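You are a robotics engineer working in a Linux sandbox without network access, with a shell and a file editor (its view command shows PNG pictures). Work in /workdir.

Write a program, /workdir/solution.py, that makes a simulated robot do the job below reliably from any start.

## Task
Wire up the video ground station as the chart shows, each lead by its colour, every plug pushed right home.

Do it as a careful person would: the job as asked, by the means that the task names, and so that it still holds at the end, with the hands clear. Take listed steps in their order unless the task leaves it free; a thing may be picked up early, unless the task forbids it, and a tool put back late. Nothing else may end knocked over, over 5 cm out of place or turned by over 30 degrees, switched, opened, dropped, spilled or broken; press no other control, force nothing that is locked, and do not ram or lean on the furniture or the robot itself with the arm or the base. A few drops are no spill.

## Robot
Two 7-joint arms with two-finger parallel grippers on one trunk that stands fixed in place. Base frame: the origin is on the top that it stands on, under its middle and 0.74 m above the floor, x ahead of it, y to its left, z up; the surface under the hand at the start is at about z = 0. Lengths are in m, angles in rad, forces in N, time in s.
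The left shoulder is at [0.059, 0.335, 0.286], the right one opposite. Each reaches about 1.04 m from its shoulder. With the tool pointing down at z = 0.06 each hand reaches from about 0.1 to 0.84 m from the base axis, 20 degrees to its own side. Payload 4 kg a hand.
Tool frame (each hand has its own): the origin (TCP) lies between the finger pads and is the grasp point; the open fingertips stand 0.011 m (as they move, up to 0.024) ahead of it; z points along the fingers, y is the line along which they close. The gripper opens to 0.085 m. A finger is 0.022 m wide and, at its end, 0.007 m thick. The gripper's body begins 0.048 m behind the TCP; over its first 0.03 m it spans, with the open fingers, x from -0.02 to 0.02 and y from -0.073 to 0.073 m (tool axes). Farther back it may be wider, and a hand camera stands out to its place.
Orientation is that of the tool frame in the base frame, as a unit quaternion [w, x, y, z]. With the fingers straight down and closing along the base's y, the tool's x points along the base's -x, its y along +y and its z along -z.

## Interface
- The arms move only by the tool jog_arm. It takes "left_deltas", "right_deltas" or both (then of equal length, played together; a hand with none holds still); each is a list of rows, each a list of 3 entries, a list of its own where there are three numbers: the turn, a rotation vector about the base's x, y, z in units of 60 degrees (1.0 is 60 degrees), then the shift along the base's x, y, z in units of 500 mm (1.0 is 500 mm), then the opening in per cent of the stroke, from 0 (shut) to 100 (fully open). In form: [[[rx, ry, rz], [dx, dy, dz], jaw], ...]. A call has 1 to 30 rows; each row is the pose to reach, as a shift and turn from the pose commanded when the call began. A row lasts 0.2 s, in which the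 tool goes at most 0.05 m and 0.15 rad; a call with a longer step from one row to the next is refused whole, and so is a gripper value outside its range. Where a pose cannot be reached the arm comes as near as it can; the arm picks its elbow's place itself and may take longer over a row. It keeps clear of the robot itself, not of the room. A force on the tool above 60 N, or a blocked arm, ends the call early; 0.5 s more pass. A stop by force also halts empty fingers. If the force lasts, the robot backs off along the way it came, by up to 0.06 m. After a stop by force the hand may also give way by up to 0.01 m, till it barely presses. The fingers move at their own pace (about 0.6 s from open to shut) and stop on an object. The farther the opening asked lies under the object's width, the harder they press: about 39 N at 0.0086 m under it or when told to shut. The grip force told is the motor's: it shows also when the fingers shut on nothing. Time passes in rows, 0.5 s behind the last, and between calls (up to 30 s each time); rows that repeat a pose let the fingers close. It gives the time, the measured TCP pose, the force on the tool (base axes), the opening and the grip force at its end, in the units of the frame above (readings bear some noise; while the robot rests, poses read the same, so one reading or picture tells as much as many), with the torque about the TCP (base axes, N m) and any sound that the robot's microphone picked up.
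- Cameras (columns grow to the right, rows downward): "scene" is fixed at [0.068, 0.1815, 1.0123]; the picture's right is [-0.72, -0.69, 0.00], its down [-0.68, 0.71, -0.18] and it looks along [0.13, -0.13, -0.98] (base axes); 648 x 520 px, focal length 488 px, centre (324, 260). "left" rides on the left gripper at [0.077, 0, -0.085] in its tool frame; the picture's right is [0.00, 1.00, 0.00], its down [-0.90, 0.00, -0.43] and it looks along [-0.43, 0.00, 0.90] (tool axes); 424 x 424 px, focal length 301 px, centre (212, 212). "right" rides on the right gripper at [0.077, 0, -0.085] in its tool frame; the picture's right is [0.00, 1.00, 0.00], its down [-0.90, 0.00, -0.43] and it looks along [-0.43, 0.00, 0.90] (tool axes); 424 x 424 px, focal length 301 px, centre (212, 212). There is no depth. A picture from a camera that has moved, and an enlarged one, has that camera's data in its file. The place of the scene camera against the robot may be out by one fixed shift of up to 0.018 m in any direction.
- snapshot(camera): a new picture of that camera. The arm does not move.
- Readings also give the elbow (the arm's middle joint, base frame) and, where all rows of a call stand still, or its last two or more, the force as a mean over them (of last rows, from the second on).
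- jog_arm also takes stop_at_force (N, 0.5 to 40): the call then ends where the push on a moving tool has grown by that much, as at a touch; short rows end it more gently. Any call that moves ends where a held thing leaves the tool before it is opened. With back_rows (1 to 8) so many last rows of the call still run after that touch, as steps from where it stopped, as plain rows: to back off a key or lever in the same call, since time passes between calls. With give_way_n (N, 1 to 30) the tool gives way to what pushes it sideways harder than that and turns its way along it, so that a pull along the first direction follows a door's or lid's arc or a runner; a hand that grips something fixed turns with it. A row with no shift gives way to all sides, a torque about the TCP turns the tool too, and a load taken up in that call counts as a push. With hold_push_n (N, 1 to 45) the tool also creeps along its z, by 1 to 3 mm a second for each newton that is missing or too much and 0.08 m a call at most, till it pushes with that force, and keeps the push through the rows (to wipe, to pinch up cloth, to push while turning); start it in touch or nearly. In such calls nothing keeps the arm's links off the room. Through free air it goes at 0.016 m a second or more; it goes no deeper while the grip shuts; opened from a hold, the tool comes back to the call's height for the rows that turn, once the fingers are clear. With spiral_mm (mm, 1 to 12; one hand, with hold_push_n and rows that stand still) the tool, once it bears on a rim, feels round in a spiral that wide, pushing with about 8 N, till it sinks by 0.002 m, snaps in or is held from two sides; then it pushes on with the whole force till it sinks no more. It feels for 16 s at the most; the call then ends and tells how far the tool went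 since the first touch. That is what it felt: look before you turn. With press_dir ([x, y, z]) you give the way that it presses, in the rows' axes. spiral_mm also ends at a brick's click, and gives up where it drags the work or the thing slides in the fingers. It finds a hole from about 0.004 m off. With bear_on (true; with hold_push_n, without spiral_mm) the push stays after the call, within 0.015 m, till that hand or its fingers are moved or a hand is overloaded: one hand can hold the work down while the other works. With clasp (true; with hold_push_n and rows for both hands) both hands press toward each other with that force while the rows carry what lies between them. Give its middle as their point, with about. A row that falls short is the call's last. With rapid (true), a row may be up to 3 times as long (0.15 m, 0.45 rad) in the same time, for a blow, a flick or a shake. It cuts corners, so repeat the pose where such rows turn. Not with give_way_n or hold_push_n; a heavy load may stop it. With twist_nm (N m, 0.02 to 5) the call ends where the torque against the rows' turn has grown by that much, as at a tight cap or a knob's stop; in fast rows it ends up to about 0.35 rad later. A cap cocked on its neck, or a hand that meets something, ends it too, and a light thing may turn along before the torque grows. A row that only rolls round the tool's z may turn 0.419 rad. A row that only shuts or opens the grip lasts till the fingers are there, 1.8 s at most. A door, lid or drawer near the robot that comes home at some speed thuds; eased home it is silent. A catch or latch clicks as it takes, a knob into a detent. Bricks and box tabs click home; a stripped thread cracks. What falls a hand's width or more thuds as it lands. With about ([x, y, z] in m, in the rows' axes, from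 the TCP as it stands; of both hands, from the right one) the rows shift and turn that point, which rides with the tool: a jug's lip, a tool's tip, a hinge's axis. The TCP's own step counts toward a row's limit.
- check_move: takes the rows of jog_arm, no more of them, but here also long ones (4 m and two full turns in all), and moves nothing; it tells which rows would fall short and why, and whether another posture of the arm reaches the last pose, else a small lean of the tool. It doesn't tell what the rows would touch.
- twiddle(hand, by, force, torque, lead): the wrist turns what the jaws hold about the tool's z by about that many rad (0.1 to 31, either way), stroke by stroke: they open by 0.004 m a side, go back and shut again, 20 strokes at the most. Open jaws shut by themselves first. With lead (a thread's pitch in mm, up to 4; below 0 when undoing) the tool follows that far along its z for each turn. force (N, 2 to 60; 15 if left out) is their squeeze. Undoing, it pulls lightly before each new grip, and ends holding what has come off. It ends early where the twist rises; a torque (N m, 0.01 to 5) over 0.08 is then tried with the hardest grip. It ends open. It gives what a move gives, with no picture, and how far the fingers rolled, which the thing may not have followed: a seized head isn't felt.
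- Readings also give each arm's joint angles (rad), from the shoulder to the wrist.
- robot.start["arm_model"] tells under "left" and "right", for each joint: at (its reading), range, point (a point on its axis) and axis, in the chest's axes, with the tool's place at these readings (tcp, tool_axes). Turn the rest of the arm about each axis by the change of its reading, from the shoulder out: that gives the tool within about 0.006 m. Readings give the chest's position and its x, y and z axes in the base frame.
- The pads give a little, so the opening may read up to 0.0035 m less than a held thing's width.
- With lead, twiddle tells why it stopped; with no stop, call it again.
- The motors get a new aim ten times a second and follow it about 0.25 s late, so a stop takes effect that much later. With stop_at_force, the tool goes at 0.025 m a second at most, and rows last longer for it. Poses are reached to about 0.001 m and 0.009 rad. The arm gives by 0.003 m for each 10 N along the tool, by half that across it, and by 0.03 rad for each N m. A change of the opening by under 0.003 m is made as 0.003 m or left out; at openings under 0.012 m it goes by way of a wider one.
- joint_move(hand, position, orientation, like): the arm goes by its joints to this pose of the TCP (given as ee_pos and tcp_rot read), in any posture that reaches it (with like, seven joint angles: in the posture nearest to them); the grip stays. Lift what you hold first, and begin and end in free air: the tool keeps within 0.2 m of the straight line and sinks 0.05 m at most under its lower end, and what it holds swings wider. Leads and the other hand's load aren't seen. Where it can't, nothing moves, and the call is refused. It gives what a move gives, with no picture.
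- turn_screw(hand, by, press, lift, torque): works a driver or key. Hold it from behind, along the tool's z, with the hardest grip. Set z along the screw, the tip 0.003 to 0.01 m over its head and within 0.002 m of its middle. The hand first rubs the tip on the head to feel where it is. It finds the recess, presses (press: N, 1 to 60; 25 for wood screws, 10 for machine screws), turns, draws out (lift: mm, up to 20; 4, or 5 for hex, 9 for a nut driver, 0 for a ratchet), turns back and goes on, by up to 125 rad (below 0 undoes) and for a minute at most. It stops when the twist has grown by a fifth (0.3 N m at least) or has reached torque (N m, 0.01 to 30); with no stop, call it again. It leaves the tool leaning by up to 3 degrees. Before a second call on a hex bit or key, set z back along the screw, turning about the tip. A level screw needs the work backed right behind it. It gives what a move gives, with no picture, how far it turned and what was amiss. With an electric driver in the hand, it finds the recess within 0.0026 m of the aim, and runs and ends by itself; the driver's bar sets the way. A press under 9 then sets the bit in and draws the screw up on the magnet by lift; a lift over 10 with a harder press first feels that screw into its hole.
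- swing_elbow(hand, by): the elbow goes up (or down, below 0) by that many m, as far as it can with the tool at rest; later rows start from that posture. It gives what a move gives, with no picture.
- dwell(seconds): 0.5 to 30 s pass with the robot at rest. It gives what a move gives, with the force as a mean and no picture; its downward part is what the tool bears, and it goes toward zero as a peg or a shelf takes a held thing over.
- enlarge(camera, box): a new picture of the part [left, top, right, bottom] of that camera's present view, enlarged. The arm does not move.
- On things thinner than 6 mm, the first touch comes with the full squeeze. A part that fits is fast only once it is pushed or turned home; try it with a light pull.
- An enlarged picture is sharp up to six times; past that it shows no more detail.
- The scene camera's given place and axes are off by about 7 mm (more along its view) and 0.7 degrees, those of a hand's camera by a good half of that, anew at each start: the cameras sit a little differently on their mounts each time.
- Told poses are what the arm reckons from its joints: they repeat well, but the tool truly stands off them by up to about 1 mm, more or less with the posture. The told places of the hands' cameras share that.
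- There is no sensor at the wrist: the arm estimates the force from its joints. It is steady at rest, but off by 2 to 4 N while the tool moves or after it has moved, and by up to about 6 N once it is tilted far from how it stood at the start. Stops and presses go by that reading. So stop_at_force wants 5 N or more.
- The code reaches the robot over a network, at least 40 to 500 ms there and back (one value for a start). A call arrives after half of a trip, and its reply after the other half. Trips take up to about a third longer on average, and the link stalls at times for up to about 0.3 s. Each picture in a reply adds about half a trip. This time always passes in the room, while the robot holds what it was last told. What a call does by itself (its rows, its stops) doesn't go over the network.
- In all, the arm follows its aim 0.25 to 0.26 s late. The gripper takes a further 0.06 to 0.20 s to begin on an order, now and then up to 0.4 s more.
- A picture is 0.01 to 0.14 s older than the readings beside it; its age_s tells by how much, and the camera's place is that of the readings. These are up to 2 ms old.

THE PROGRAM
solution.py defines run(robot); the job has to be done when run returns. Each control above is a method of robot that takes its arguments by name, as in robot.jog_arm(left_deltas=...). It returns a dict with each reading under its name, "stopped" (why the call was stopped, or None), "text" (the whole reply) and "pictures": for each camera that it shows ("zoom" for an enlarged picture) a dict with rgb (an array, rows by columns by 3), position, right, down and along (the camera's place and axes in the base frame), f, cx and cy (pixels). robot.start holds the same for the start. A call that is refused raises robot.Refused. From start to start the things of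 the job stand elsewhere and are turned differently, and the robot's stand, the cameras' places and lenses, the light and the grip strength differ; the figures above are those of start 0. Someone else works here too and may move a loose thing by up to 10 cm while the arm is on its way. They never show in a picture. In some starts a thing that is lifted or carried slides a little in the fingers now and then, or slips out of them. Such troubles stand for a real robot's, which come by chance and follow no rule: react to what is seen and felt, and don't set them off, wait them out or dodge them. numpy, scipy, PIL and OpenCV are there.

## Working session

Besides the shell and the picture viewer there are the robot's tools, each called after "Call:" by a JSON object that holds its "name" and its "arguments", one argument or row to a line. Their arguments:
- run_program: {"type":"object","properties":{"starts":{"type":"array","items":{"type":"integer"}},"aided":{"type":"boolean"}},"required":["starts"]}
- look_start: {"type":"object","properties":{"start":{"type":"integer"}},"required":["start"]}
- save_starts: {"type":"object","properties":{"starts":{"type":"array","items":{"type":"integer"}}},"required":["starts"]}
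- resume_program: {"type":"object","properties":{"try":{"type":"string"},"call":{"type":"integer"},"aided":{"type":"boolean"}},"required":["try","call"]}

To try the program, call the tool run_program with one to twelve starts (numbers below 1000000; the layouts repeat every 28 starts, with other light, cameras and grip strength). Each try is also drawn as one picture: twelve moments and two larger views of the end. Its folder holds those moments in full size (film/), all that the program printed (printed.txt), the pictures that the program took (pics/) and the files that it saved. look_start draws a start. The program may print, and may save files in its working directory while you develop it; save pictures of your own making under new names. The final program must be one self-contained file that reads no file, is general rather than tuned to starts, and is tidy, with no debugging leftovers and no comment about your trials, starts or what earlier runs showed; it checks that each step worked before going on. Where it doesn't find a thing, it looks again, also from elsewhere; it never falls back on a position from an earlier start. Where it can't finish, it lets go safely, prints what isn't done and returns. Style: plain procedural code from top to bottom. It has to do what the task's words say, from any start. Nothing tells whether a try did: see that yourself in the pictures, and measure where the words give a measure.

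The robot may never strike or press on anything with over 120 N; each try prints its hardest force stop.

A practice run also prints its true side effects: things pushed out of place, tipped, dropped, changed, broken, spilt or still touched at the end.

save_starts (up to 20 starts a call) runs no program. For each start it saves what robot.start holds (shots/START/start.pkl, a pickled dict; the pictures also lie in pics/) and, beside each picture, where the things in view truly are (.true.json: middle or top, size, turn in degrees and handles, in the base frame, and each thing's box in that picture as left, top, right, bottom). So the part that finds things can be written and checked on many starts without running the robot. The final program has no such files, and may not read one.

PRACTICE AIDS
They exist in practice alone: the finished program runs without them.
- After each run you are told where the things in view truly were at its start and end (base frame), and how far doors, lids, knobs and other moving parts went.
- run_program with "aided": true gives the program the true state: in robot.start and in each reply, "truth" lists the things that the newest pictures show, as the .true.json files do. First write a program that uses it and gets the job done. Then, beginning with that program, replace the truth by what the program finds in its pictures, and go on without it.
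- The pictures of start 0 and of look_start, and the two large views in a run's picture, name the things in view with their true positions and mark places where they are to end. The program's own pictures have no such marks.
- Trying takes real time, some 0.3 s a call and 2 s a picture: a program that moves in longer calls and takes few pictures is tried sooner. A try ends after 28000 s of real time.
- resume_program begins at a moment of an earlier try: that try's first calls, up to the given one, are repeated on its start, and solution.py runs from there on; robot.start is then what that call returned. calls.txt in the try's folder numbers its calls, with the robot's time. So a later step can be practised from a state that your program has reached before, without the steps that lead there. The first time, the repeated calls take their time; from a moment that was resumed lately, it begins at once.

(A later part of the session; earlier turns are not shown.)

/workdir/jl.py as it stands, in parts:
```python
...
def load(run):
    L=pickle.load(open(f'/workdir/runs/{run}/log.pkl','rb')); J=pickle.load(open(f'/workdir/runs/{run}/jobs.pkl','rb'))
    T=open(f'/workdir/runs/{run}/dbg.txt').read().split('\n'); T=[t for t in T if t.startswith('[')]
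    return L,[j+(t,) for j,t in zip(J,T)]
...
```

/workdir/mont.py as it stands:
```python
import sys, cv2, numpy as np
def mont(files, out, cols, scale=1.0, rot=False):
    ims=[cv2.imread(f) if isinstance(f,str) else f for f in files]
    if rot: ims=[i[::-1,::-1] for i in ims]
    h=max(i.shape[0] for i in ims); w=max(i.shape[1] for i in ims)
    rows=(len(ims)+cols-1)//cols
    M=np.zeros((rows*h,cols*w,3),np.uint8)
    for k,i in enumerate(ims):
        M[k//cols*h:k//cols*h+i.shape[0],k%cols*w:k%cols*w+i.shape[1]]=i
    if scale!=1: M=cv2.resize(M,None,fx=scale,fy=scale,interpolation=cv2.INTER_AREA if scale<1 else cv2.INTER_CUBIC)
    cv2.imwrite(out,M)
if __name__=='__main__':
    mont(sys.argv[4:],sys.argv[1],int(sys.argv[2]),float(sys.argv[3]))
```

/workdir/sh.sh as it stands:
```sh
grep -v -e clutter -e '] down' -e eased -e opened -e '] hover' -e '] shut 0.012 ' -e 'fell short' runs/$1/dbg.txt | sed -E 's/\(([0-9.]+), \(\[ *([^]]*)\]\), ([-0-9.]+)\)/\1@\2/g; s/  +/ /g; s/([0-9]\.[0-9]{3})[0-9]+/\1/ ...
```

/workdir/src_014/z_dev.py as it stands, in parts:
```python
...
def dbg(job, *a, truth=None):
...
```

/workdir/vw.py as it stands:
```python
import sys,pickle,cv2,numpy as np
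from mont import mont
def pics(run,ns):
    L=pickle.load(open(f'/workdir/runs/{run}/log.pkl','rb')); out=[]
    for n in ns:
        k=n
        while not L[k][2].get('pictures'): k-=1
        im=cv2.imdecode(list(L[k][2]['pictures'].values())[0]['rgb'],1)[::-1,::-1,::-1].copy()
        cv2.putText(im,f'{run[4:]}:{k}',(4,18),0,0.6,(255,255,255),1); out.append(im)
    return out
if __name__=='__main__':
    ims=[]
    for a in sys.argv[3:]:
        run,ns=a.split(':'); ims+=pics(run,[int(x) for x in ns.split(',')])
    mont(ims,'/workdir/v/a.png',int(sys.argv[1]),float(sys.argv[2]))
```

```bash
cd /workdir; cat runs/017_start75/printed.txt | head; cat > ev.sh <<'EOF'
for r in runs/$1; do echo "== $(basename $r)"; grep -e '#' -e TROUBLE -e '] drag' -e '] shift' $2 $3 $4 $5 $r/dbg.txt | sed -E 's/[][(),]//g; s/\x27//g; s/ +/ /g; s/([0-9]\.[0-9]{3})[0-9]+/\1/g; s/ None False//; s/plug_in/in/' | cut -c1-105; done
EOF
bash ev.sh '017_start75' -e plug_in -e '] push' | grep -v '0 False$' | head -90
```

```text
real time 3384 calls 1705 troubles 22
== 017_start75
runs/017_start75/dbg.txt:27 search yellow -0.12 0.03 
runs/017_start75/dbg.txt:29 search yellow -0.09 0.3 
runs/017_start75/dbg.txt:32 search yellow -0.11 -0.24 0.99 -0.052 -0.263 -0.2 0.96 -0.069 -0.311 -0.39 0.
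runs/017_start75/dbg.txt:35 search red -0.12 0.03 0.98 -0.051 -0.145 0.0 0.96 -0.057 -0.094 0.2 0.52 -0.0
runs/017_start75/dbg.txt:43 measure red left 0.94 0.338 -0.146 0.008 8.217 -0.348 ERR 0.1 -1.8 2.3 yaw 0.
runs/017_start75/dbg.txt:46 shift red 3 288 left 0.3 0.0 0.001 0.0 -0.21 -0.132
runs/017_start75/dbg.txt:48 hover 0.89 -1.347 0.513 -0.013 0.073 -0.009 ERR -1.3 -1.3 2.3 yaw 0.3 pitch -
runs/017_start75/dbg.txt:52 down 0.298 0.295 -0.597 -4.866 0.053 1.565 3. 0.3 1.7
runs/017_start75/dbg.txt:53 shut 0.011 0.298 0.295 -0.297 -5.158 -0.085 -0.408 3. 0.2 1.8
runs/017_start75/dbg.txt:60 search orange -0.12 0.03 1.0 -0.043 0.046 -0.2 0.78 -0.063 0.001 -0.39 0.57 -
runs/017_start75/dbg.txt:62 search orange -0.09 0.3 1.0 -0.043 0.046 -0.2 0.78 -0.063 0.001 -0.39 0.57 -0
runs/017_start75/dbg.txt:65 search orange -0.11 -0.24 1.0 -0.043 0.046 -0.2 0.78 -0.063 0.001 -0.39 0.57 
runs/017_start75/dbg.txt:68 search orange -0.01 0.36 1.0 -0.043 0.046 -0.2 0.78 -0.063 0.001 -0.39 0.57 -
runs/017_start75/dbg.txt:70 search orange -0.22 0.2 1.0 -0.043 0.046 -0.2 0.78 -0.063 0.001 -0.39 0.57 -0
runs/017_start75/dbg.txt:72 search orange -0.22 -0.15 1.0 -0.043 0.046 -0.2 0.78 -0.063 0.001 -0.39 0.57 
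runs/017_start75/dbg.txt:78 measure orange left 0.98 0.327 -0. 0.006 -18.509 -0.465 ERR -0. -1.2 0.4 yaw 
runs/017_start75/dbg.txt:79 in orange 9 40 left 0.42 -0.004 0.001 -0.323 0.0
runs/017_start75/dbg.txt:81 hover 1.0 -0.651 0.776 -0.017 -0.036 -0.018 ERR -0.7 -0.4 0.4 yaw 0.5 pitch -
runs/017_start75/dbg.txt:83 down 0.195 0.338 0.341 3.714 0.509 1.201 3. 1.1 2. 
runs/017_start75/dbg.txt:84 shut 0.011 0.095 0.438 0.741 3.714 0.509 1.201 2.9 1.5 2.3
runs/017_start75/dbg.txt:86 line_up 0.91 0.162 -0.971 0.229 2.0 0.78 -0. 0.003 ERR 0.1 -0.2 0.1 yaw 0.7 p
runs/017_start75/dbg.txt:88 push 15.2 snap -16.4 7.3 5.9 0.011
runs/017_start75/dbg.txt:89 eased 0. 0.1 0.1 -0.816 0. -3.916 1.8 0.1 1.8
runs/017_start75/dbg.txt:90 opened 0.8 0.3 0.3 -0.816 0. -3.916 2.9 0.1 1.8
runs/017_start75/dbg.txt:94 search orange -0.12 0.03 0.6 -0.079 0.003 0.79
runs/017_start75/dbg.txt:96 search orange -0.09 0.3 0.6 -0.079 0.003 0.79
runs/017_start75/dbg.txt:99 search orange -0.11 -0.24 0.6 -0.079 0.003 0.79 0.53 -0.091 -0.01 -2.55
runs/017_start75/dbg.txt:102 search orange -0.01 0.36 0.6 -0.079 0.003 0.79 0.53 -0.091 -0.01 -2.55
runs/017_start75/dbg.txt:104 search orange -0.22 0.2 0.6 -0.079 0.003 0.79 0.53 -0.091 -0.01 -2.55
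runs/017_start75/dbg.txt:107 search orange -0.22 -0.15 0.6 -0.079 0.003 0.79 0.53 -0.091 -0.01 -2.55 0.47
runs/017_start75/dbg.txt:113 measure orange left 0.94 0.309 -0. 0.005 48.938 -0.763 ERR -0.8 -1.1 -0.9 ya
runs/017_start75/dbg.txt:114 in orange 7 40 left 0.2 -0.004 0.001 0.854 0.0
runs/017_start75/dbg.txt:116 hover 1.0 1.116 0.159 -0.008 0.129 -0.008 ERR 0.3 -1. -0.9 yaw 0.1 pitch -0.
runs/017_start75/dbg.txt:118 down 0.427 -0.368 -0.432 3.684 -2.85 1.701 1.5 -0.1 2. 
runs/017_start75/dbg.txt:119 shut 0.011 0.327 -0.368 -0.032 3.608 -1.04 0.87 1.6 -0.3 2.8
runs/017_start75/dbg.txt:121 line_up 0.95 0.252 -0.815 0.248 3.2 0.78 0.316 0. ERR 0.3 0.3 -1.4 yaw 0.2 p
runs/017_start75/dbg.txt:123 push 14.3 snap -20.1 6.1 5.3 0.011
runs/017_start75/dbg.txt:124 eased 0. -0.1 0.1 2.172 -1.987 1.802 -1.3 2.9 1.9
runs/017_start75/dbg.txt:125 opened 1. -0.8 -0.1 2.172 -1.987 1.802 1.9 -0.1 -0.6
runs/017_start75/dbg.txt:129 search green -0.12 0.03 0.99 -0.17 0.128 0.2 0.99 -0.136 0.194 0.39 0.6 -0.1
runs/017_start75/dbg.txt:135 measure green left 0.97 0.22 0.126 0.007 11.726 -0.202 ERR -0.1 -1.4 0.6 yaw
runs/017_start75/dbg.txt:135 clutter 0.58 0 2
runs/017_start75/dbg.txt:139 in green 8 40 right 0.42 -0.004 0.001 0.204 -0.5
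runs/017_start75/dbg.txt:141 hover 0.98 -0.689 1.103 -0.015 -0.039 -0.019 ERR -0.8 -0.3 0.6 yaw -0.3 pitc
runs/017_start75/dbg.txt:143 down -0.241 0.201 0.43 4.268 0.797 -3.104 1.3 1.6 1.7
runs/017_start75/dbg.txt:144 shut 0.011 -0.141 0.201 0.83 4.222 2.743 -3.307 1.2 1.4 1.9
runs/017_start75/dbg.txt:146 line_up 0.72 -0.007 -0.812 -0.055 0.5 0.9 -0.674 -0.043 ERR -0.5 -0.6 -0.4 y
runs/017_start75/dbg.txt:149 push 15.5 snap -0.5 2.8 -0.9 0.011
runs/017_start75/dbg.txt:150 eased -0.3 -0.1 -0.4 -5.545 13.936 0.531 -2.7 3.1 0.3
runs/017_start75/dbg.txt:151 opened 1. -0.1 -0.2 -5.545 13.936 0.531 0.7 2.8 -0.6
runs/017_start75/dbg.txt:155 search green -0.12 0.03 0.99 -0.136 0.181 1.37 0.63 -0.139 0.152 -1.57 0.57 
runs/017_start75/dbg.txt:161 measure green right 0.93 0.252 0.179 0.006 79.124 0.288 ERR -0. 1.1 -0.1 yaw
runs/017_start75/dbg.txt:162 in green 3 40 right 0.2 -0.004 0.001 1.380 0.0
runs/017_start75/dbg.txt:164 hover 0.98 -0.044 -0.127 -0.011 -0.208 0.001 ERR -0.1 1. -0.1 yaw -0.1 pitch
runs/017_start75/dbg.txt:167 down -0.856 0.281 0.553 -0.227 -0.048 -0.016 0.5 0.2 1.1
runs/017_start75/dbg.txt:168 shut 0.011 -0.756 0.181 0.453 -0.227 -0.048 -0.016 0.4 0.2 1.1
runs/017_start75/dbg.txt:170 line_up 0.76 0.324 -0.274 0.355 -2.1 0.96 0.299 -0.008 ERR -0.2 -0.1 -0.9 ya
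runs/017_start75/dbg.txt:174 push 14.7 snap -23.5 -6.4 5.6 0.011
runs/017_start75/dbg.txt:175 eased -0.1 0.1 0. -2.392 2.005 -3.79 -3.1 -0.7 0.1
runs/017_start75/dbg.txt:176 opened 1. 0. -0.3 -2.392 2.005 -3.79 0. 0.2 0.3
runs/017_start75/dbg.txt:180 search white -0.12 0.03 
runs/017_start75/dbg.txt:182 search white -0.09 0.3 0.98 -0.02 0.362 0.0 0.98 -0.021 0.411 0.0 0.57 -0.04
runs/017_start75/dbg.txt:188 measure white right 0.99 0.369 0.362 0.007 3.913 0.036 ERR -2. 0.1 0.6 yaw -
runs/017_start75/dbg.txt:188 clutter 0.42 0 1 0
runs/017_start75/dbg.txt:188 clutter 0.58 0 2
runs/017_start75/dbg.txt:191 in white 6 600 right 0.42 -0.004 0.001 0.068 0.0 -0.116 0.049 0. 0.388 0.483
runs/017_start75/dbg.txt:193 hover 0.99 0.314 -0.663 -0.013 -0.494 0.004 ERR -1.7 -0.6 0.6 yaw -0.6 pitch
runs/017_start75/dbg.txt:196 down 0.348 -0.089 0.237 -0.001 -7.42 1.803 0.4 0.4 -0.1
runs/017_start75/dbg.txt:197 shut 0.011 0.248 0.111 0.737 0.41 -7.36 3.76 0.4 0.2 -0.3
runs/017_start75/dbg.txt:203 line_up 0.82 -0.044 0.086 -0.071 4.6 0.76 0.281 -0.002 ERR -2.2 0.2 0.5 yaw 
runs/017_start75/dbg.txt:206 push 15.9 snap -2.2 1.4 0.7 0.011
runs/017_start75/dbg.txt:207 eased 0. 0. 0.1 0.005 -1.967 0.009 -3.5 1.1 1. 
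runs/017_start75/dbg.txt:208 opened 1.2 0.3 0.2 -0.359 -1.975 -1.958 -0.8 0.9 0.2
runs/017_start75/dbg.txt:212 search white -0.12 0.03 0.97 -0.108 0.042 0.59 0.52 -0.129 0.024 -2.36 0.5 -
runs/017_start75/dbg.txt:218 measure white right 0.96 0.28 0.041 0.007 33.854 -1.362 ERR -1. 0.7 0.8 yaw 
runs/017_start75/dbg.txt:218 clutter 0.58 0 1
runs/017_start75/dbg.txt:219 in white 4 40 right 0.2 -0.004 0.001 0.590 0.0
runs/017_start75/dbg.txt:221 hover 0.96 -0.13 0.125 -0.009 -0.037 -0.011 ERR -1.1 0.8 0.8 yaw -0.2 pitch 
runs/017_start75/dbg.txt:223 down 0.802 -0.138 0.88 4.708 5.254 -3.209 1.7 0.2 2.2
runs/017_start75/dbg.txt:224 shut 0.011 0.702 -0.238 0.98 4.708 5.254 -3.209 1.7 0.3 2.2
runs/017_start75/dbg.txt:226 line_up 0.79 0.518 0.104 0.58 -1.1 0.74 0.318 0. ERR -1.7 0.3 0.1 yaw 0.1 pi
runs/017_start75/dbg.txt:230 push 15.7 snap -24.5 -2.1 7.5 0.011
runs/017_start75/dbg.txt:231 eased -0.1 -0.1 0. 0.389 1.999 3.978 -3.2 4.3 0.8
runs/017_start75/dbg.txt:232 opened 1.1 -0.2 -1. 0.389 1.999 3.978 -1.2 2.8 1.5
runs/017_start75/dbg.txt:236 search red -0.12 0.03 0.96 -0.058 -0.096 0.2 0.6 -0.08 -0.106 -2.55 0.5 -0.1
runs/017_start75/dbg.txt:238 search red -0.09 0.3 0.96 -0.058 -0.096 0.2 0.6 -0.08 -0.106 -2.55 0.5 -0.11
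runs/017_start75/dbg.txt:241 search red -0.11 -0.24 0.98 -0.06 -0.095 0.39 0.61 -0.153 -0.111 0.59 0.6 -0
runs/017_start75/dbg.txt:246 search red -0.01 0.36 0.98 -0.06 -0.094 0.39 0.61 -0.153 -0.111 0.59 0.6 -0.
runs/017_start75/dbg.txt:248 search red -0.22 0.2 0.98 -0.06 -0.094 0.39 0.61 -0.153 -0.111 0.59 0.6 -0.0grep: push: No such file or directory
```

```bash
cd /workdir && cat > ev.sh <<'EOF'
for r in runs/$1; do echo "== $(basename $r)"; grep -h -E "#|TROUBLE|\] drag|\] shift${2:+|$2}" $r/dbg.txt | grep -v -E ' 0 False( None False)?$' | sed -E 's/[][(),]//g; s/\x27//g; s/ +/ /g; s/([0-9]\.[0-9]{3})[0-9]+/\1/g; s/ None False//; s/plug_in/in/; s/TROUBLE/T/' | cut -c1-${3:-80}; done
EOF
bash ev.sh 017_start75 'plug_in|push.*None' 60 | sed -n '9,200p' | paste - - | column -t -s$'\t' | cut -c1-130
```

```text
bash: column: command not found
```

```bash
cd /workdir && bash ev.sh 017_start75 'plug_in|push.*None' 58 | sed -n '9,200p' | paste -d'|' - - 
```

```text
264 in red 5 600 right 0.2 -0.004 0.001 0.312 0.0 -0.116 0|297 drag red 4 306 right -0.165 0.094 -1.07 0. -0.18 0.231
315 in red 0 40 right 0.2 -0.004 0.001 -0.456 0.0|375 drag yellow 4 176 False
375 T yellow no hand can get at the yellow lead|418 drag yellow 4 192 False
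418 T yellow no hand can get at the yellow lead|461 T yellow no hand can get at the yellow lead
511 drag yellow 4 48 left -0.12 -0.017 -1.094 0. -0.125 -0| # 516 jog_arm pop pop | 
561 drag white 4 144 left -0.093 -0.12 0.6 0. -0.105 -0.28| # 567 jog_arm pop | 
596 shift orange 4 128 False|598 T orange no hand can get at the orange lead
608 shift orange 4 160 False|610 T orange no hand can get at the orange lead
622 T orange no hand can get at the orange lead|640 T orange no hand can get at the orange lead
656 shift orange 4 160 False|659 drag orange 4 84 left -0.098 -0.233 1.333 0. -0.12 -0.
 # 665 jog_arm pop | |699 in orange 9 40 left 0.58 -0.004 0.001 -1.553 -0.25
744 shift white 4 48 left -0.3 0.01 0.001 0.0 -0.198 -0.15|788 drag white 4 224 left -0.25 -0.218 -1.359 0.35 -0.111 
830 shift white 4 48 left 0.3 0.01 0.001 3.141 -0.186 -0.2|886 drag white 4 288 left -0.246 -0.229 -2.238 0.35 -0.26 
928 in white 6 600 left 0.2 -0.004 0.001 -0.699 0.0 -0.116|982 T yellow no hand can get at the yellow lead
1017 T yellow no hand can get at the yellow lead|1052 T yellow no hand can get at the yellow lead
1090 T yellow no hand can get at the yellow lead|1128 T orange no hand can get at the orange lead
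1150 in orange 7 40 left 0.42 -0.004 0.001 0.485 0.0|1178 T white no hand can get at the white lead
1196 T white no hand can get at the white lead|1209 drag white 4 48 left -0.141 -0.007 2.944 0. -0.14 -0.
1215 T white the fingers did not close on the one cable al|1234 drag white 4 112 left -0.15 -0.007 2.997 0. -0.161 -0
1262 drag white 4 160 left -0.159 -0.092 0.815 0.35 -0.149|1284 drag white 4 128 left -0.141 0.03 -0.105 0. -0.141 -0
1308 in white 4 40 left 0.2 -0.004 0.001 0.198 0.0|1354 T yellow no hand can get at the yellow lead
1389 T yellow no hand can get at the yellow lead|1425 T yellow no hand can get at the yellow lead
1460 T yellow no hand can get at the yellow lead|1495 T yellow no hand can get at the yellow lead
1531 T yellow no hand can get at the yellow lead|1565 shift yellow 4 16 False
1572 drag yellow 4 32 left -0.126 -0.182 0.355 0.35 -0.102|1609 drag yellow 4 48 left -0.126 -0.226 -0.335 0. -0.154 
1615 T yellow the fingers did not close on the one cable a|1640 in yellow 1 600 left 0.2 -0.004 0.001 -0.305 0.5 -0.1
1673 in yellow 2 40 right 0.2 -0.004 0.001 -1.738 0.0|
```

```bash
cd /workdir && bash sh.sh 017_start75 | awk -F'[][]' '$2>=236 && $2<=375' | grep -v -e line_up -e push | cut -c1-125; python vw.py 4 1.0 017_start75:60,94,241,330,335,511,545,982
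```

```text
[236] search red (-0.12, 0.03) [0.96@-0.058, -0.096, 0.6@-0.08 , -0.106, 0.5@-0.11 , -0.108, 0.47@-0
[238] search red (-0.09, 0.3) [0.96@-0.058, -0.096, 0.6@-0.08 , -0.106, 0.5@-0.11 , -0.108, 0.47@-0.
[241] search red (-0.11, -0.24) [0.98@-0.06 , -0.095, 0.61@-0.153, -0.111, 0.6@-0.08 , -0.106, 0.5@-
[246] search red (-0.01, 0.36) [0.98@-0.06 , -0.094, 0.61@-0.153, -0.111, 0.6@-0.081, -0.106, 0.5@-0
[248] search red (-0.22, 0.2) [0.98@-0.06 , -0.094, 0.61@-0.153, -0.111, 0.6@-0.081, -0.106, 0.5@-0.
[251] search red (-0.22, -0.15) [0.98@-0.059, -0.095, 0.61@-0.153, -0.111, 0.6@-0.084, -0.107, 0.51@
[257] measure red left 0.91 (([ 0.331, -0.096, 0.006]), ([17.884, -0.282])) ERR [-0.3 -1.3 0.1] yaw -0.1 pitch -0.3 (tilt 90)
[264] plug_in red 5 600 ('right', (0.2, -0.004, 0.001), 0.312, 0.0) [-0.116 0.202 0. ] (([ 0.604, -0.091, 0.387, 0.504]), 0.1
[271] shut 0.011 [ 0.081 -0.273 -0.109 4.442 -0.009 1.119] [ 1.6 -0.6 0.6]
[286] search red (-0.12, 0.03) [0.92@-0.101, 0.028, 0.68@-0.128, 0.03 , 0.62@-0.086, 0.016, 0.57@-0.
[292] measure red right 0.86 (([0.288, 0.028, 0.011]), ([-18.339, 6.703])) ERR [-1.3 -1. 1.4] yaw 179.7 pitch 6.7 (tilt 95)
[292] plug_in red 0 0 False None False
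[294] shift red 4 0 False
[297] drag red 4 306 ('right', ([-0.165, 0.094]), ([-1.07, 0. ]), ([-0.18 , 0.231]), 0.112)
[301] shut 0.002 [ 0.666 0.198 0.3 -3.204 -1.72 -1.023] [0.5 0.2 1.1]
[308] search red (-0.12, 0.03) [0.97@-0.124, 0.157, 0.54@-0.151, 0.167, 0.5@-0.07 , 0.017, 0.5@-0.19
[314] measure red right 0.98 (([0.265, 0.156, 0.006]), ([-26.166, -0.529])) ERR [-1.2 -0.2 -0. ] yaw 179.8 pitch -0.5 (tilt 9
[315] plug_in red 0 40 ('right', (0.2, -0.004, 0.001), -0.456, 0.0) None False
[322] shut 0.011 [-0.232 0.114 0.636 -0.535 -3.124 -1.547] [1.1 0.7 1.5]
[332] search yellow (-0.12, 0.03) [0.82@-0.097, -0.091, 0.72@-0.055, 0.032, 0.71@-0.061, -0.024, 0.7
[334] search yellow (-0.09, 0.3) [0.82@-0.097, -0.091, 0.72@-0.055, 0.032, 0.71@-0.061, -0.024, 0.7@
[337] search yellow (-0.11, -0.24) [0.82@-0.097, -0.091, 0.72@-0.055, 0.032, 0.71@-0.061, -0.024, 0.
[342] search yellow (-0.01, 0.36) [0.82@-0.097, -0.091, 0.72@-0.056, 0.032, 0.71@-0.062, -0.023, 0.7
[344] search yellow (-0.22, 0.2) [0.82@-0.097, -0.091, 0.72@-0.056, 0.032, 0.71@-0.062, -0.023, 0.7@
[347] search yellow (-0.22, -0.15) [0.82@-0.097, -0.091, 0.72@-0.056, 0.032, 0.71@-0.062, -0.023, 0.
[353] measure yellow left 0.48 (([0.34 , 0.022, 0.009]), ([-93.465, -4.213])) ERR [ -3.5 -33.4 -42.6] yaw -93.5 pitch -4.2 (t
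[359] measure yellow left 0.93 (([ 0.294, -0.091, 0.012]), ([-97.031, -19.819])) ERR [1. 0.4 0.3] yaw 6.0 pitch -19.8 (tilt 6
[365] measure yellow left 0.4 (([ 0.328, -0.024, 0.006]), ([65.961, -2.756])) ERR [-12.3 55.9 -28.5] yaw 66.0 pitch -2.8 (til
[371] measure yellow left 0.47 (([0.312, 0.053, 0.015]), ([146.991, 15.587])) ERR [ 27.8 42.4 -59.3] yaw 147.0 pitch 15.6 (ti
[373] shift yellow 4 0 False
[375] drag yellow 4 176 False
[375] TROUBLE yellow no hand can get at the yellow lead
```

View /workdir/v/a.png

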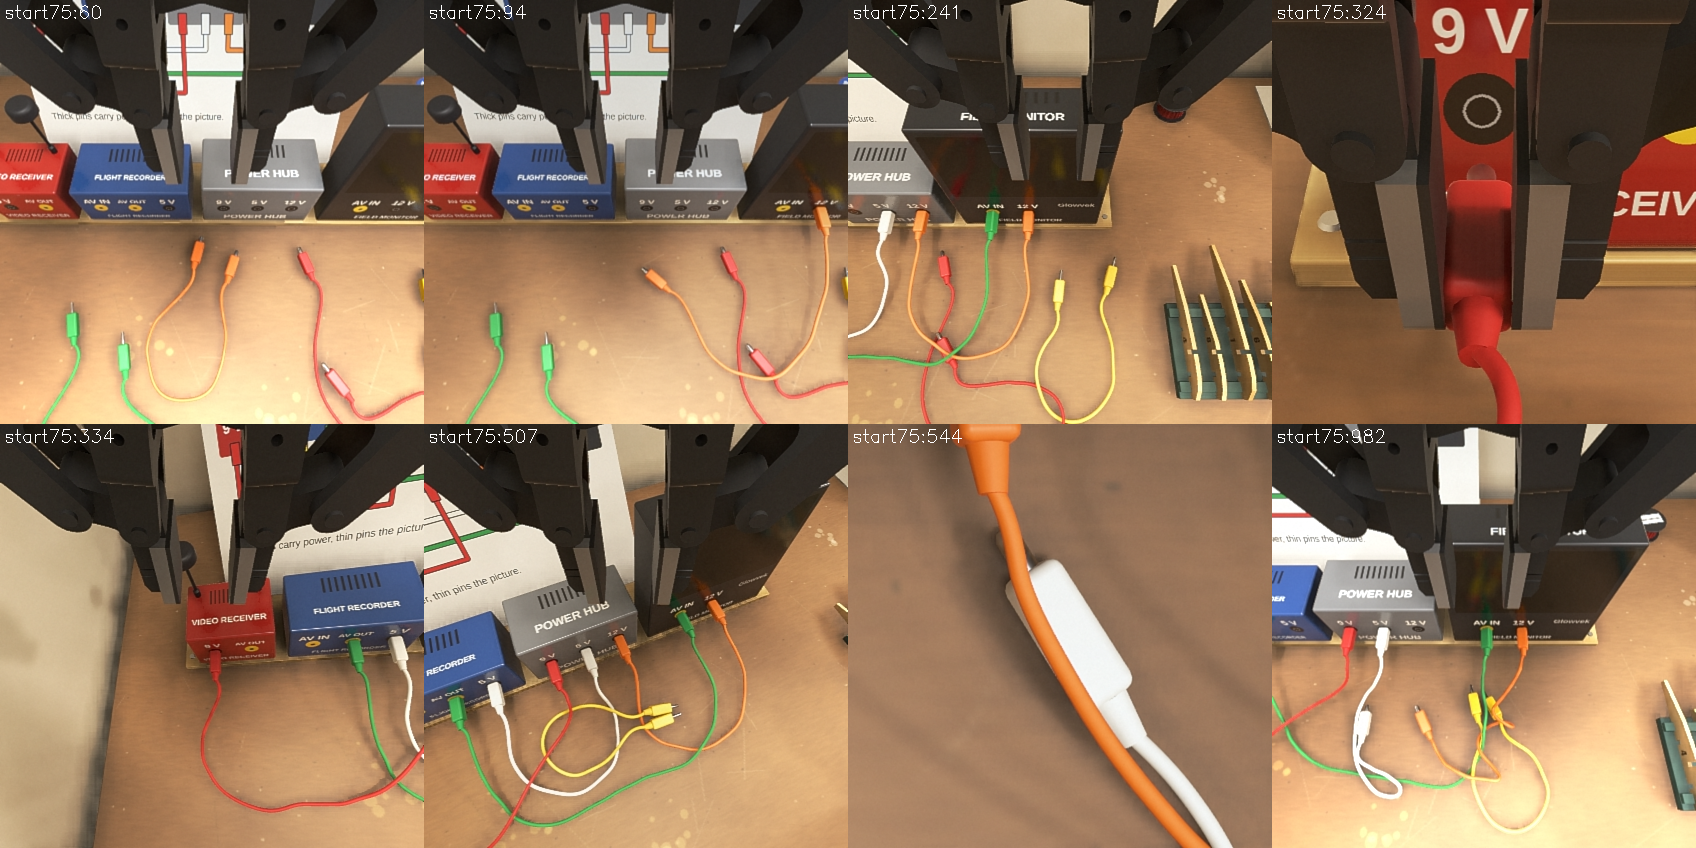

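```bash
cd /workdir && grep '] check' runs/017_start75/dbg.txt | awk '{printf "%s%s:%s/%s/%s ", ($3==0||NR==1)?"\n"$1" ":"", $3,$4,$5,$6}'; echo; cat > ck.py <<'EOF'
import re,glob,numpy as np
A=[]
for f in sorted(glob.glob('runs/01[57]_*/dbg.txt')):
    C=[l.split() for l in open(f) if '] check' in l][-10:]
    o=np.array([float(c[4]) for c in C]); s=np.array([float(c[5]) for c in C]); sh=np.array([float(c[3]) for c in C])
    print(f[5:-8].replace('start',''),'med %.1f'%np.median(o),'dev %.1f %.1f'%((o-np.median(o)).min(),(o-np.median(o)).max()),'skew %.1f'%np.abs(s).max(),'share %.2f'%sh.min(),end=' | ' if len(A)%2==0 else '\n'); A.append(o)
EOF
python ck.py; python - <<'EOF'
import pickle
L=pickle.load(open('/workdir/runs/017_start75/log.pkl','rb'))
for n in (516,567,665): print(n,L[n][2]['heard'])
T=[r['truth'] for a,k,r in L[-14:] if r.get('pictures')]
print({(t['name'][:3],tuple(t['centre']),t.get('tilt')) for x in T for t in x if 'plug' in t['name']})
print([r['text'] for a,k,r in L[516:517]][0][:700])
EOF
```

```text
[524] 0:0.97/0.6/-0.1 3:0.98/0.6/0.5 4:0.61/2.4/1.0 5:0.98/0.4/0.3 6:0.58/4.2/-4.2 7:0.99/1.1/1.2 8:0.94/0.7/1.1 9:0.99/0.8/0.2 
[576] 0:0.96/0.4/-0.1 3:0.99/1.1/1.1 5:0.97/1.0/0.1 7:0.52/5.5/1.7 8:1.0/0.2/0.9 9:1.0/0.1/0.3 
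[671] 0:0.95/-0.2/-0.1 3:0.98/-0.0/0.6 5:0.99/-0.1/0.3 8:0.81/-0.6/-0.5 9:0.61/5.4/-3.3 
[1692] 0:0.95/0.7/-0.0 1:0.86/-1.1/0.0 2:0.9/-0.7/0.5 3:0.98/0.7/0.3 4:0.97/0.7/-1.1 5:0.99/0.6/-0.4 6:0.92/1.6/0.1 7:1.0/0.7/2.0 8:0.81/0.6/0.4 9:0.97/1.7/-0.8 
015_29 med 0.1 dev -0.3 0.6 skew 0.9 share 0.77 | 015_30 med 0.9 dev -1.4 0.4 skew 0.5 share 0.81
015_32 med 0.1 dev -0.9 0.9 skew 2.3 share 0.84 | 015_34 med 0.6 dev -0.6 0.5 skew 0.6 share 0.81
015_37 med -0.2 dev -0.2 0.4 skew 0.7 share 0.75 | 015_40 med 0.2 dev -0.4 0.4 skew 0.5 share 0.79
015_41 med 0.6 dev -1.3 0.3 skew 0.7 share 0.69 | 015_42 med 0.0 dev -0.3 0.6 skew 0.7 share 0.81
015_48 med -1.1 dev -0.3 2.6 skew 1.1 share 0.84 | 015_50 med 0.4 dev -0.1 0.3 skew 0.5 share 0.90
015_53 med -0.2 dev -0.9 1.2 skew 0.6 share 0.69 | 015_54 med 0.3 dev -1.9 0.9 skew 1.2 share 0.81
017_59 med 0.5 dev -0.5 0.2 skew 0.3 share 0.84 | 017_61 med 0.3 dev -1.9 0.6 skew 0.4 share 0.76
017_64 med 0.3 dev -0.6 1.1 skew 0.5 share 0.77 | 017_66 med 0.0 dev -0.5 0.9 skew 0.5 share 0.72
017_71 med -0.0 dev -0.9 0.8 skew 0.5 share 0.85 | 017_72 med 0.1 dev -0.1 0.2 skew 0.5 share 0.79
017_73 med 0.2 dev -1.5 0.4 skew 0.7 share 0.83 | 017_74 med 0.4 dev -1.8 0.3 skew 0.4 share 0.70
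017_75 med 0.7 dev -1.8 1.0 skew 2.0 share 0.81 | 017_77 med 0.5 dev -1.2 0.5 skew 0.6 share 0.80
017_79 med 0.3 dev -0.3 0.5 skew 0.4 share 0.80 | 017_95 med 0.2 dev -0.2 0.7 skew 0.2 share 0.79
516 pop, pop
567 pop
665 pop
{('red', (0.376, 0.013, 0.048), 90), ('red', (0.376, 0.282, 0.048), 90), ('whi', (0.375, -0.03, 0.047), 92), ('whi', (0.376, 0.082, 0.048), 90), ('ora', (0.376, -0.074, 0.048), 90), ('gre', (0.378, -0.16, 0.048), 90), ('gre', (0.378, 0.125, 0.048), 90), ('ora', (0.375, -0.204, 0.048), 89), ('yel', (0.378, 0.238, 0.048), 90), ('yel', (0.378, 0.168, 0.048), 89)}
t: 957.2
left_ee_pos: [0.2646, -0.2738, 0.0739]
left_tcp_rot: [-0.002, 0.378, 0.926, -0.001]
left_wrist_force: [1.8, 0.6, 1.2]
left_ft_torque: [0.01, 0.15, 0.17]
left_width: 0.0027
left_finger_force: 41.8
left_joint angles: [1.011, 1.072, -0.592, 0.995, 0.546, 1.213, 2.384]
left_elbow: [0.261, 0.022, 0.4902]
right_ee_pos: [0.4682, -0.3286, 0.7593]
right_tcp_rot: [0.402, 0.157, 0.9, 0.068]
right_wrist_force: [0.1, 2.5, 1.2]
right_ft_torque: [-0.23, 0.29, -0.11]
right_width: 0.0207
right_finger_force: 0.0
right_joint angles: [-0.124, 0.005, -0.133, 0.593, 0.009, 1.703, 2.793]
right_elbow: [0.0609, -0.3361, 0.707]
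left joints allow a turn about the tool's z of: [0.873, -6.109]
chest position: [
```

```bash
cd /workdir && ls && wc -l src/*.py && cat build.sh && cat src/a_head.py
```

```text
D.pkl
__pycache__
build.sh
calls.py
chart.py
ck.py
data.py
dev.py
e0.pkl
ed1.py
ed2.py
ed3.py
elb.py
ev.sh
ev1.py
ev2.py
ev3.py
ev4.py
ev5.py
hf.py
hf2.py
ik0.py
jl.py
lay.py
lg.py
lib0.py
lu.py
m1.py
m2.py
m3.py
mkprobe.py
mont.py
pics
reach.py
reach2.py
reach3.py
reach4.py
reach5.py
reach6.py
runs
sh.sh
shots
sim0.py
sm.sh
solution.py
src
src_013
src_014
start0
stg.py
sub.py
t1.py
top.py
v
vw.py
  124 src/a_head.py
  120 src/b_plan.py
  103 src/c_move.py
  180 src/d_cam.py
  149 src/e_plug.py
  168 src/f_find.py
  465 src/g_act.py
   52 src/y_data.py
   43 src/z_dev.py
 1404 total
cd /workdir/src; cat a_head.py b_plan.py c_move.py d_cam.py e_plug.py f_find.py g_act.py z_dev.py > ../solution.py; python -m pyflakes ../solution.py 2>/dev/null || python -m py_compile ../solution.py
"""Wire up the video ground station: ten plugs, each found, picked up and pushed home.

A tool pose is [x, y, z, yaw, tilt, roll] in the base frame. With all angles zero the fingers point
down and the hand camera is on the robot's side; tilt swings the fingertips forward, roll to the left.
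The station frame lies on the table under the socket faces, x into the sockets and y to the left.
"""
import contextlib
import itertools

import cv2
import numpy as np
from scipy.optimize import least_squares
from scipy.spatial.transform import Rotation

HANDS = ("left", "right")
UP = np.array([0.0, 0.0, 1.0])

# The sockets from left to right, and the two that the chart joins with each lead, in the order of work.
SOCKET_NAMES = ("receiver 9 V", "receiver AV OUT", "recorder AV IN", "recorder AV OUT", "recorder 5 V",
                "hub 9 V", "hub 5 V", "hub 12 V", "monitor AV IN", "monitor 12 V")
SOCKETS = np.array([[0.0, y, 0.048] for y in
                    (0.282, 0.238, 0.168, 0.125, 0.082, 0.013, -0.030, -0.073, -0.160, -0.205)])
VIDEO_SOCKETS = (1, 2, 3, 8)
WIRING = {"orange": (9, 7), "green": (8, 3), "white": (6, 4), "red": (5, 0), "yellow": (1, 2)}
CABLE_LENGTHS = {"orange": 0.33, "green": 0.5, "white": 0.29, "red": 0.5, "yellow": 0.28}
# Leads that may lie where others will hang: which others, and a place (station frame) that those leave free.
ASIDE = {"yellow": (("orange",), (-0.12, -0.29, 0.0)), "red": (("orange", "green"), (-0.225, -0.2, 0.0))}

# Each lead against the table: the logarithms of red over green, green over blue and (scaled) of the brightness;
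# and a mix of red, green and blue in which its edges stand out.
LEAD_TINTS = {"green": (-0.95, 0.25, 0.1), "red": (0.72, -0.19, 0.27), "orange": (0.3, 0.45, 0.33),
              "white": (-0.23, -0.24, 0.4), "yellow": (-0.17, 0.7, 0.33)}
LEAD_CONTRASTS = {"green": (-1, 1, 0), "red": (1, -1, 0), "orange": (1, -0.1, -0.9), "white": (-0.6, 0, 1),
                  "yellow": (0.3, 0.7, -1)}
CONE = (0.0045, 0.003)
SURVEY_PLACES = ((-0.12, 0.03), (-0.09, 0.3), (-0.11, -0.24), (-0.01, 0.36), (-0.22, 0.2), (-0.22, -0.15))

# Keep-out boxes as x, y and z ranges: round the station in its frame, round the robot in the base frame.
STATION_BOXES = np.array([
    [[0.000, 0.075], [0.211, 0.309], [0.0, 0.086]],     # receiver
    [[0.000, 0.075], [0.056, 0.194], [0.0, 0.086]],     # recorder
    [[0.000, 0.075], [-0.099, 0.039], [0.0, 0.097]],    # hub
    [[0.000, 0.055], [-0.293, -0.117], [0.0, 0.200]],   # monitor
    [[-0.008, 0.085], [-0.315, 0.330], [0.0, 0.014]],   # board
    [[0.040, 0.076], [0.205, 0.311], [0.0, 0.167]],     # antennas
    [[0.130, 0.300], [-0.300, 0.330], [0.0, 0.270]],    # chart
    [[-0.210, 0.300], [-0.800, -0.372], [0.0, 0.055]],  # the work next door
    [[0.280, 1.000], [-2.000, 2.000], [-1.0, 2.000]],   # back wall
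    [[-2.000, 2.000], [0.450, 1.000], [-1.0, 2.000]]])  # side wall
SEATED_BOX = np.array([[-0.045, 0.0], [-0.006, 0.006], [-0.006, 0.006]])
ROBOT_BOXES = np.array([
    [[-0.10, 0.07], [-0.06, 0.06], [0.0, 0.11]],        # foot of the mast
    [[-0.06, 0.025], [-0.025, 0.025], [0.0, 1.10]],     # mast
    [[0.00, 0.11], [0.28, 0.385], [0.0, 0.30]],         # arm bases
    [[0.00, 0.11], [-0.385, -0.28], [0.0, 0.30]],
    [[-1.00, -0.10], [-2.00, 2.00], [0.0, 2.00]]])      # behind the robot

# The hand as balls (x, y, z, radius) in the tool frame: fingers, knuckles, body, camera and wrist.
HAND_BALLS = np.array(
    [[x, s * y, z, r] for s in (-1, 1) for x, y, z, r in
     [(0, 0.016, 0.013, 0.009), (0, 0.022, -0.005, 0.013), (0, 0.035, -0.025, 0.017), (0, 0.047, -0.05, 0.02),
      (0, 0.035, -0.075, 0.022), (-0.043, 0.012, -0.093, 0.014), (-0.043, 0.012, -0.11, 0.014),
      (0.082, 0.008, -0.1, 0.022), (0.058, 0.027, -0.15, 0.024)]]
    + [[0, 0, -0.11, 0.039], [0, 0, -0.14, 0.039], [0, 0, -0.18, 0.045], [0, 0, -0.23, 0.047]])
CAMERA_IN_TOOL = np.array([0.077, 0.0, -0.085])
FINGERTIP = 0.0235
OPEN, SHUT = 25, 0
HOME = np.array([0.5, 0.2, -0.3, 1.6, 0.1, 1.35, 2.3])
PARKED = np.array([0.0, 0.0, 0.0, 0.6, 0.0, 1.7, 2.8])


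class Trouble(Exception):
    """A step did not work out."""


# ---------------------------------------------------------------- geometry

def turn(axis, angle):
    """Rotation matrices about x, y or z."""
    vector = np.asarray(angle, float)[..., None] * np.eye(3)["xyz".index(axis)]
    return Rotation.from_rotvec(vector.reshape(-1, 3)).as_matrix().reshape(vector.shape[:-1] + (3, 3))


def tool_axes(pose):
    pose = np.asarray(pose)
    return turn("z", pose[..., 3]) @ turn("x", pose[..., 5]) @ turn("y", np.pi - pose[..., 4])


def wrap(angle):
    return (angle + np.pi) % (2 * np.pi) - np.pi


def moved(pose, shift):
    return np.r_[pose[:3] + shift, pose[3:]]


def to_base(station, points):
    """Station-frame points in the base frame; a station is [x, y, z, yaw]."""
    return np.asarray(points) @ turn("z", station[3]).T + station[:3]


def to_station(station, points):
    return (np.asarray(points) - station[:3]) @ turn("z", station[3])


def box_distance(points, boxes):
    """Distance from each point to the nearest box, negative inside it."""
    outside = np.abs(points[..., None, :] - boxes.mean(2)) - (boxes[..., 1] - boxes[..., 0]) / 2
    return (np.linalg.norm(np.maximum(outside, 0), axis=-1) + np.minimum(outside.max(-1), 0)).min(-1)


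def free_space(job, points):
    """Distance from each point to the station with its seated plugs, the room and the robot's stand."""
    boxes = np.concatenate([STATION_BOXES, SOCKETS[list(job["seated"]), :, None] + SEATED_BOX])
    return np.minimum(box_distance(to_station(job["station"], points), boxes), box_distance(points, ROBOT_BOXES))


def aim(target, distance, ahead, yaw, tilt, roll=0.0):
    """The pose whose camera sees the target at this distance, by the angle 'ahead' in front of the tool's z."""
    angles = np.array([yaw, tilt, roll])
    in_tool = CAMERA_IN_TOOL + distance * np.array([-np.sin(ahead), 0, np.cos(ahead)])
    return np.r_[target - tool_axes(np.r_[0, 0, 0, angles]) @ in_tool, angles]
```

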